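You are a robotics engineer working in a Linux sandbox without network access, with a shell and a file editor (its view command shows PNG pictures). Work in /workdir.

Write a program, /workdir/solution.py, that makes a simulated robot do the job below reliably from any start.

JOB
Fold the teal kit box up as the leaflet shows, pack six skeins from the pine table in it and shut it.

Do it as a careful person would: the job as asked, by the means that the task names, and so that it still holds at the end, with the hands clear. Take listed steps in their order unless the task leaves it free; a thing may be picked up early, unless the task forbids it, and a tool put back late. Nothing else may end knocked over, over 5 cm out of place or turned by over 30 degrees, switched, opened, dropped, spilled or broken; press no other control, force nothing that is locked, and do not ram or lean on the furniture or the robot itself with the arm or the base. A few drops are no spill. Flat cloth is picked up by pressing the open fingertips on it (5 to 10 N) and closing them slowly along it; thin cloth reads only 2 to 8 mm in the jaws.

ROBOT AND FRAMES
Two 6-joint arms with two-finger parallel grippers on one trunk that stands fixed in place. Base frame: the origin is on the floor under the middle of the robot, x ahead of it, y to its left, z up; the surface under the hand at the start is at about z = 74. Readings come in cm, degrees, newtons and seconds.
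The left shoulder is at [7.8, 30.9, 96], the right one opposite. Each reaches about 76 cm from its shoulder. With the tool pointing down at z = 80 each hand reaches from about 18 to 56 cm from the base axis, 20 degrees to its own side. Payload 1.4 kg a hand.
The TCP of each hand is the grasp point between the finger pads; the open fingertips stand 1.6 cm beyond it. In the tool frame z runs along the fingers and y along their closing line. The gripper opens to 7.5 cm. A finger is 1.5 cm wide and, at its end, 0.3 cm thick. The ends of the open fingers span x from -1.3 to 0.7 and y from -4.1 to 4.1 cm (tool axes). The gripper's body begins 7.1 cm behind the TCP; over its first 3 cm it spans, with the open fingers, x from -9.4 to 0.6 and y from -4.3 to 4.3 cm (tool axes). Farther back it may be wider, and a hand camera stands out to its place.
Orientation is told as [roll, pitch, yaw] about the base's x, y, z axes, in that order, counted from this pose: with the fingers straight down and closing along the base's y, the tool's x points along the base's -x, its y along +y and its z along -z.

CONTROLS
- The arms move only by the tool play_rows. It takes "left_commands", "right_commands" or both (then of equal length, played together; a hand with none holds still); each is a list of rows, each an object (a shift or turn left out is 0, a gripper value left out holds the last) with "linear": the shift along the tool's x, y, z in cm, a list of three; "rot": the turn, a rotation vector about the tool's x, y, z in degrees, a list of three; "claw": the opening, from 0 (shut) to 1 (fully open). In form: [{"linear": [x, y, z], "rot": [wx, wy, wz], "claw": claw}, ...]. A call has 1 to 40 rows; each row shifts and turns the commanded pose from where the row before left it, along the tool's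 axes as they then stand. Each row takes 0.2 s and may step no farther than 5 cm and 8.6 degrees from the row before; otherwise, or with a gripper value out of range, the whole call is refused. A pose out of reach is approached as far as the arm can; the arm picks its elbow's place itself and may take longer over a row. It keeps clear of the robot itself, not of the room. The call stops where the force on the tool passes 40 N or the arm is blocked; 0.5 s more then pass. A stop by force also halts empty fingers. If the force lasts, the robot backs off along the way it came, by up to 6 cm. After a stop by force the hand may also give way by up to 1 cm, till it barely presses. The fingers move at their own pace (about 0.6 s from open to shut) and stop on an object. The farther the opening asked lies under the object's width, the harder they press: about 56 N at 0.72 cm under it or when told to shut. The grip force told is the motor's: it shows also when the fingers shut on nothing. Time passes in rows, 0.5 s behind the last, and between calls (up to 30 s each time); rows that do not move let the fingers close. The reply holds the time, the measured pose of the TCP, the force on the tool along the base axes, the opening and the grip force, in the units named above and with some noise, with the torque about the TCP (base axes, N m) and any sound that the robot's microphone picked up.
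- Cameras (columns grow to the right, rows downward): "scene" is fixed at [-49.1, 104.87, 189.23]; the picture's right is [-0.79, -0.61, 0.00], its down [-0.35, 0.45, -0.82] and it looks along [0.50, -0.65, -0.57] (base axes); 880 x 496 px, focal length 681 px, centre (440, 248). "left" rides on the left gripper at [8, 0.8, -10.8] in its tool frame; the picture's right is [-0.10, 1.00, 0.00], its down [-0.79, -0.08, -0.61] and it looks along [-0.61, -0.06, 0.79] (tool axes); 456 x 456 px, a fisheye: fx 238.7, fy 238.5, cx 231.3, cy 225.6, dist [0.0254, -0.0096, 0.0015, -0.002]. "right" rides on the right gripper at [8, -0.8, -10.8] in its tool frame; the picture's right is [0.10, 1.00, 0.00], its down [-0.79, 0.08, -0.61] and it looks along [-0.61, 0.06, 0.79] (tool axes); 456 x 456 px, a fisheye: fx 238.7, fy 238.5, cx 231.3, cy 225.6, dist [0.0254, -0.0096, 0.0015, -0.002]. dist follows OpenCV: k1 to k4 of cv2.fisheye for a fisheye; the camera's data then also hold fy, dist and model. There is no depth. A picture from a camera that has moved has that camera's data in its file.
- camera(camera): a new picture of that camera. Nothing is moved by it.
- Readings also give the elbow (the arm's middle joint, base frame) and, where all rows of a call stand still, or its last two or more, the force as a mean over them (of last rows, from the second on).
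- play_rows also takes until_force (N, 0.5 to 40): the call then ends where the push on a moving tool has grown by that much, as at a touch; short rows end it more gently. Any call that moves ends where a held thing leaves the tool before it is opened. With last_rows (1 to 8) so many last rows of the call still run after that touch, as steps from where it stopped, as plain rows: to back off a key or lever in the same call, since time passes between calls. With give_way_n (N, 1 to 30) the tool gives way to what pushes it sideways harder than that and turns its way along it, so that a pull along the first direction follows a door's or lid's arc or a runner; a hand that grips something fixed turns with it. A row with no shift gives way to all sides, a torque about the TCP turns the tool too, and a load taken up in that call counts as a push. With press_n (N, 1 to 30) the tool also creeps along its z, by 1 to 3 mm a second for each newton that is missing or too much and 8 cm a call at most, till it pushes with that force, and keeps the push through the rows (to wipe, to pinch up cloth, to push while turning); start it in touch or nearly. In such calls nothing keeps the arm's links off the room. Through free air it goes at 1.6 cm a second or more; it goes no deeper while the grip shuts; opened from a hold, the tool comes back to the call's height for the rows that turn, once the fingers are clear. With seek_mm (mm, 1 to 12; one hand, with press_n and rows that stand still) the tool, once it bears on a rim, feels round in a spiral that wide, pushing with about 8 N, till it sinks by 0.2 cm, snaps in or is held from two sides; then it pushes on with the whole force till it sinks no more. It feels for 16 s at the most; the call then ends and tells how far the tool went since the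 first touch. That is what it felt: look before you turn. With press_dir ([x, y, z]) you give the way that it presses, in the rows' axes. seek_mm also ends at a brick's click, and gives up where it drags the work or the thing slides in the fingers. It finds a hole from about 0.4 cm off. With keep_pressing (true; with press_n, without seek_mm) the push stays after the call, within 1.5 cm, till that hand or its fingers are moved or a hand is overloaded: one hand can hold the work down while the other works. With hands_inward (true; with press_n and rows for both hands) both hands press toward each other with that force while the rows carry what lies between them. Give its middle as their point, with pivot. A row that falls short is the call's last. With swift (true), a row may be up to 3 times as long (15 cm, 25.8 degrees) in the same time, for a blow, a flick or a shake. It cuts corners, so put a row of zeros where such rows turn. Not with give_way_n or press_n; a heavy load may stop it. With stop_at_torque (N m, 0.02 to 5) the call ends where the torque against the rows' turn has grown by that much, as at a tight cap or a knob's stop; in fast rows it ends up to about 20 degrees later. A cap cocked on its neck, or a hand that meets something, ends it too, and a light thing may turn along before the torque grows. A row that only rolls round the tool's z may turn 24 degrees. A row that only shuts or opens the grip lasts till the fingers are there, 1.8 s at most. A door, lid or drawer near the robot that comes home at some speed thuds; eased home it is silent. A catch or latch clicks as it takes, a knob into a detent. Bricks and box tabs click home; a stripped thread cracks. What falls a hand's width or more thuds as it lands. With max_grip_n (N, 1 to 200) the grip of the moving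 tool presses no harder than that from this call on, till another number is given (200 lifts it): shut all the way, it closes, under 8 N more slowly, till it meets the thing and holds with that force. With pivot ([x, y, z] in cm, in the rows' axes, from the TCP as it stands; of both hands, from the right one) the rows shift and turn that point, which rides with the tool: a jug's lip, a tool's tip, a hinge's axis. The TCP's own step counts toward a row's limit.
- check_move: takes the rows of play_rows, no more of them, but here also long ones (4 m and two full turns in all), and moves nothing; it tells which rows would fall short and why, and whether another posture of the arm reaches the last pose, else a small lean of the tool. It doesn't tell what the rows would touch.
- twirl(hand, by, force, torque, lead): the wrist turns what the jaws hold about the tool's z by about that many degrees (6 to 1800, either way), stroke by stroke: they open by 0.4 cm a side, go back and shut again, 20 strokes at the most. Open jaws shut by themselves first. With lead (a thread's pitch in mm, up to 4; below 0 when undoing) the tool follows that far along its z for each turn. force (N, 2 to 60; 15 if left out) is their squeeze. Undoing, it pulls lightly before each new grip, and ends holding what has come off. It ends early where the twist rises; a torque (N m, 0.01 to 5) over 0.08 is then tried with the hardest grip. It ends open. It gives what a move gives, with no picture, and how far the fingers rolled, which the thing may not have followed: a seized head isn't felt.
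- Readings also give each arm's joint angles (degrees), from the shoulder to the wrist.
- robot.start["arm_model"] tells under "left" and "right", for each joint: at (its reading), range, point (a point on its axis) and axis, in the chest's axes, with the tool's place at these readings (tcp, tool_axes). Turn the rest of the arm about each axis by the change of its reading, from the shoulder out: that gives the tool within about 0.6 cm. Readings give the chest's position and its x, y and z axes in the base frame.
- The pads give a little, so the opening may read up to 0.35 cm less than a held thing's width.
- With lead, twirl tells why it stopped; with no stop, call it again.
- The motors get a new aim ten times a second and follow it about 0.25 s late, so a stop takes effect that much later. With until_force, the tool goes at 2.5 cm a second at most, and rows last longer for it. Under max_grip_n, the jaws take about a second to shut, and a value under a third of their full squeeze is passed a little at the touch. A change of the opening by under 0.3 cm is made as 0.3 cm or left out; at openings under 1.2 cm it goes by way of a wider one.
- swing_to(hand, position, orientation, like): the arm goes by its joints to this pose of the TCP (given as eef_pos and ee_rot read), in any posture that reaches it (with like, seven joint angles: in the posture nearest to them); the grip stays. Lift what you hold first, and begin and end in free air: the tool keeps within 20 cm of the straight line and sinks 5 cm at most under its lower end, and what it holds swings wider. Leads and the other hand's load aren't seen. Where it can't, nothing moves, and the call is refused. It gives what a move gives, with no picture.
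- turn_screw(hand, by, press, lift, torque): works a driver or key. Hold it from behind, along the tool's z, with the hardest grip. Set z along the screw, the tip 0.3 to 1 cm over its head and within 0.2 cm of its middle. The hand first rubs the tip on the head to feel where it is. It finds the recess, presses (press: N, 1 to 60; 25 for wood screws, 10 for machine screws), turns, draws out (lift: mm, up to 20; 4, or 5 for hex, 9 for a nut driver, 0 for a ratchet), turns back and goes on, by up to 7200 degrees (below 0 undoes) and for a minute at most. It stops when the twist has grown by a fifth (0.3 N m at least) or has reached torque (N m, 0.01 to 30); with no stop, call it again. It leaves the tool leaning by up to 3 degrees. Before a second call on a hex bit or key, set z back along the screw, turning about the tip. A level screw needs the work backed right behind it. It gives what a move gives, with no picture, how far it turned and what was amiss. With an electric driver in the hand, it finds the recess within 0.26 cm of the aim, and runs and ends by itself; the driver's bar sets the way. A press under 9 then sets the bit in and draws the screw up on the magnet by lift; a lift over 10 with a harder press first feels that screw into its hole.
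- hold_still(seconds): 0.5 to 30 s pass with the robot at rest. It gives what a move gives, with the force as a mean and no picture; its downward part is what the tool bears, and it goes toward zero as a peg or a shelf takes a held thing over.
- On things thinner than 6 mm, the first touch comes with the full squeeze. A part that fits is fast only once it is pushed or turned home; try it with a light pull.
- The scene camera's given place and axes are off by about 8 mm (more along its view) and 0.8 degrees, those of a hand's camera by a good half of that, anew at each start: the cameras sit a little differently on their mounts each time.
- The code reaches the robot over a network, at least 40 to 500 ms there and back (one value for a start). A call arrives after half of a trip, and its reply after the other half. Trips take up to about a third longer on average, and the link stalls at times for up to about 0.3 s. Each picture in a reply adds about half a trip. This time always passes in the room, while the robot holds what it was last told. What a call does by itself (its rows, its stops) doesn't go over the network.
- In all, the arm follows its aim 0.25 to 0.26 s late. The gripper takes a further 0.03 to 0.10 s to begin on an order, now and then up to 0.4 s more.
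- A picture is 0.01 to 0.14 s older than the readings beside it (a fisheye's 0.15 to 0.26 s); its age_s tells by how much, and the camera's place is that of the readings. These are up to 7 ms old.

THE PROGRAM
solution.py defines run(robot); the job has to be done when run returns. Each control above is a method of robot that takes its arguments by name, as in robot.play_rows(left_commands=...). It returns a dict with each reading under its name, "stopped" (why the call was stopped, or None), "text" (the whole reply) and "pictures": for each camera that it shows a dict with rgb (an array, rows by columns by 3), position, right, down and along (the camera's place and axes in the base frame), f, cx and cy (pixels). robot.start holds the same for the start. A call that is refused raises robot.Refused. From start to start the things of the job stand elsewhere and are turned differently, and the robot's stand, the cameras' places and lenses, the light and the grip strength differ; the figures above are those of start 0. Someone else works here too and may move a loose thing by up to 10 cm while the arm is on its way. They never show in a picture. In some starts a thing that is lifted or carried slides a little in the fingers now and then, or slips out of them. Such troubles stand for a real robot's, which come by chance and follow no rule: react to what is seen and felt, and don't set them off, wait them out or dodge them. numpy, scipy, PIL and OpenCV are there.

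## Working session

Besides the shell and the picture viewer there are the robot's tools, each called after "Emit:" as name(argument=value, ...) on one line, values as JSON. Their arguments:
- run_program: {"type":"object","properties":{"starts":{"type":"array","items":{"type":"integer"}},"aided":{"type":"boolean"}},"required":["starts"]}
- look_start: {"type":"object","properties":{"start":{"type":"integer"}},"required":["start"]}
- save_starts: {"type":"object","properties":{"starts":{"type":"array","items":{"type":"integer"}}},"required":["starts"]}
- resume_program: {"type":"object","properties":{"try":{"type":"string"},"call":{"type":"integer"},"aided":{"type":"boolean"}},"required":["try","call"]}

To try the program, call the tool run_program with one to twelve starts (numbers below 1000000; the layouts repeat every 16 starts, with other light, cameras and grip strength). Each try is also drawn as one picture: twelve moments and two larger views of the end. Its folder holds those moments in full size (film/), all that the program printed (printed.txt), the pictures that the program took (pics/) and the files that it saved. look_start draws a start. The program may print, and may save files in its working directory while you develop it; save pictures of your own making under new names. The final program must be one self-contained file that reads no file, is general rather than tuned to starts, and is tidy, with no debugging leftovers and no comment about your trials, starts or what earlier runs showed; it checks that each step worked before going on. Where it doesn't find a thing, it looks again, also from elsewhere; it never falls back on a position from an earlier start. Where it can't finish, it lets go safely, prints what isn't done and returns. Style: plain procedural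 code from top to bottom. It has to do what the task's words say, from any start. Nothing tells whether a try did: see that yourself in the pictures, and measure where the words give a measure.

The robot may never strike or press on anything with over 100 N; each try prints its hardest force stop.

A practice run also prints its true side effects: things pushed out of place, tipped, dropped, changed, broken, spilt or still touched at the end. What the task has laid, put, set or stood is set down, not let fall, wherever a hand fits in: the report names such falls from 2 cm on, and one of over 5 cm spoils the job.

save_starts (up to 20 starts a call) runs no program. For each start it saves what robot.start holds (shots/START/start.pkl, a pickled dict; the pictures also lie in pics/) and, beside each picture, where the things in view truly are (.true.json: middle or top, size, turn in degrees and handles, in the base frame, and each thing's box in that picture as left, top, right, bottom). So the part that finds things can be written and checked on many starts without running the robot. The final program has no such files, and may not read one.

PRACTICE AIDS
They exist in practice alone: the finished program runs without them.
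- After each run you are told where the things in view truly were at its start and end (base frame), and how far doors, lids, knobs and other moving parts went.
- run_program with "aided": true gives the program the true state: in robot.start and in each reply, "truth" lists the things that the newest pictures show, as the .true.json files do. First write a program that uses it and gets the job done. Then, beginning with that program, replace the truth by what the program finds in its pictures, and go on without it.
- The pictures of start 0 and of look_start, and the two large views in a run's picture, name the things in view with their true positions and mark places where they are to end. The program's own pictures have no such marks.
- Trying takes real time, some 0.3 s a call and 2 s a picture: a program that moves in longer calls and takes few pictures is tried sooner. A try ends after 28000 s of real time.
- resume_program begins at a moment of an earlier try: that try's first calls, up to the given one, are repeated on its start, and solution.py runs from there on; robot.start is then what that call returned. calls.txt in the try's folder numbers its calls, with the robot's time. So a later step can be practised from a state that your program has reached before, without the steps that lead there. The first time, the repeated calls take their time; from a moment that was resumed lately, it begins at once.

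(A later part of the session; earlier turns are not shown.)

View /workdir/tmp/v.png

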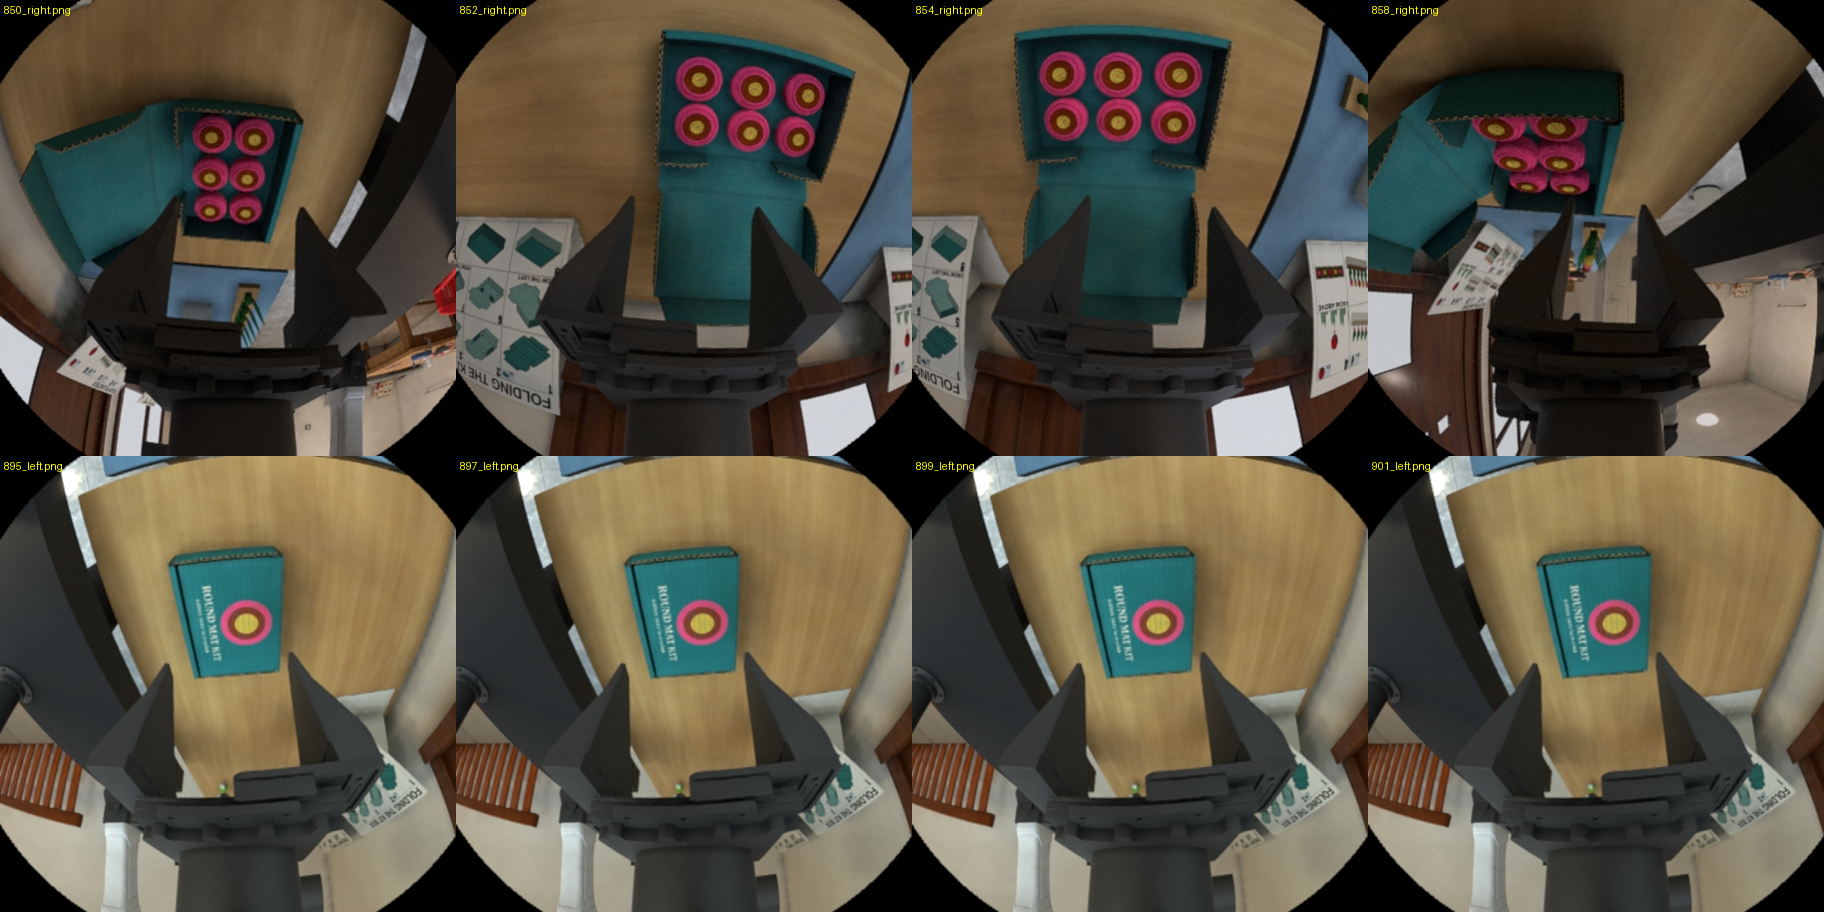

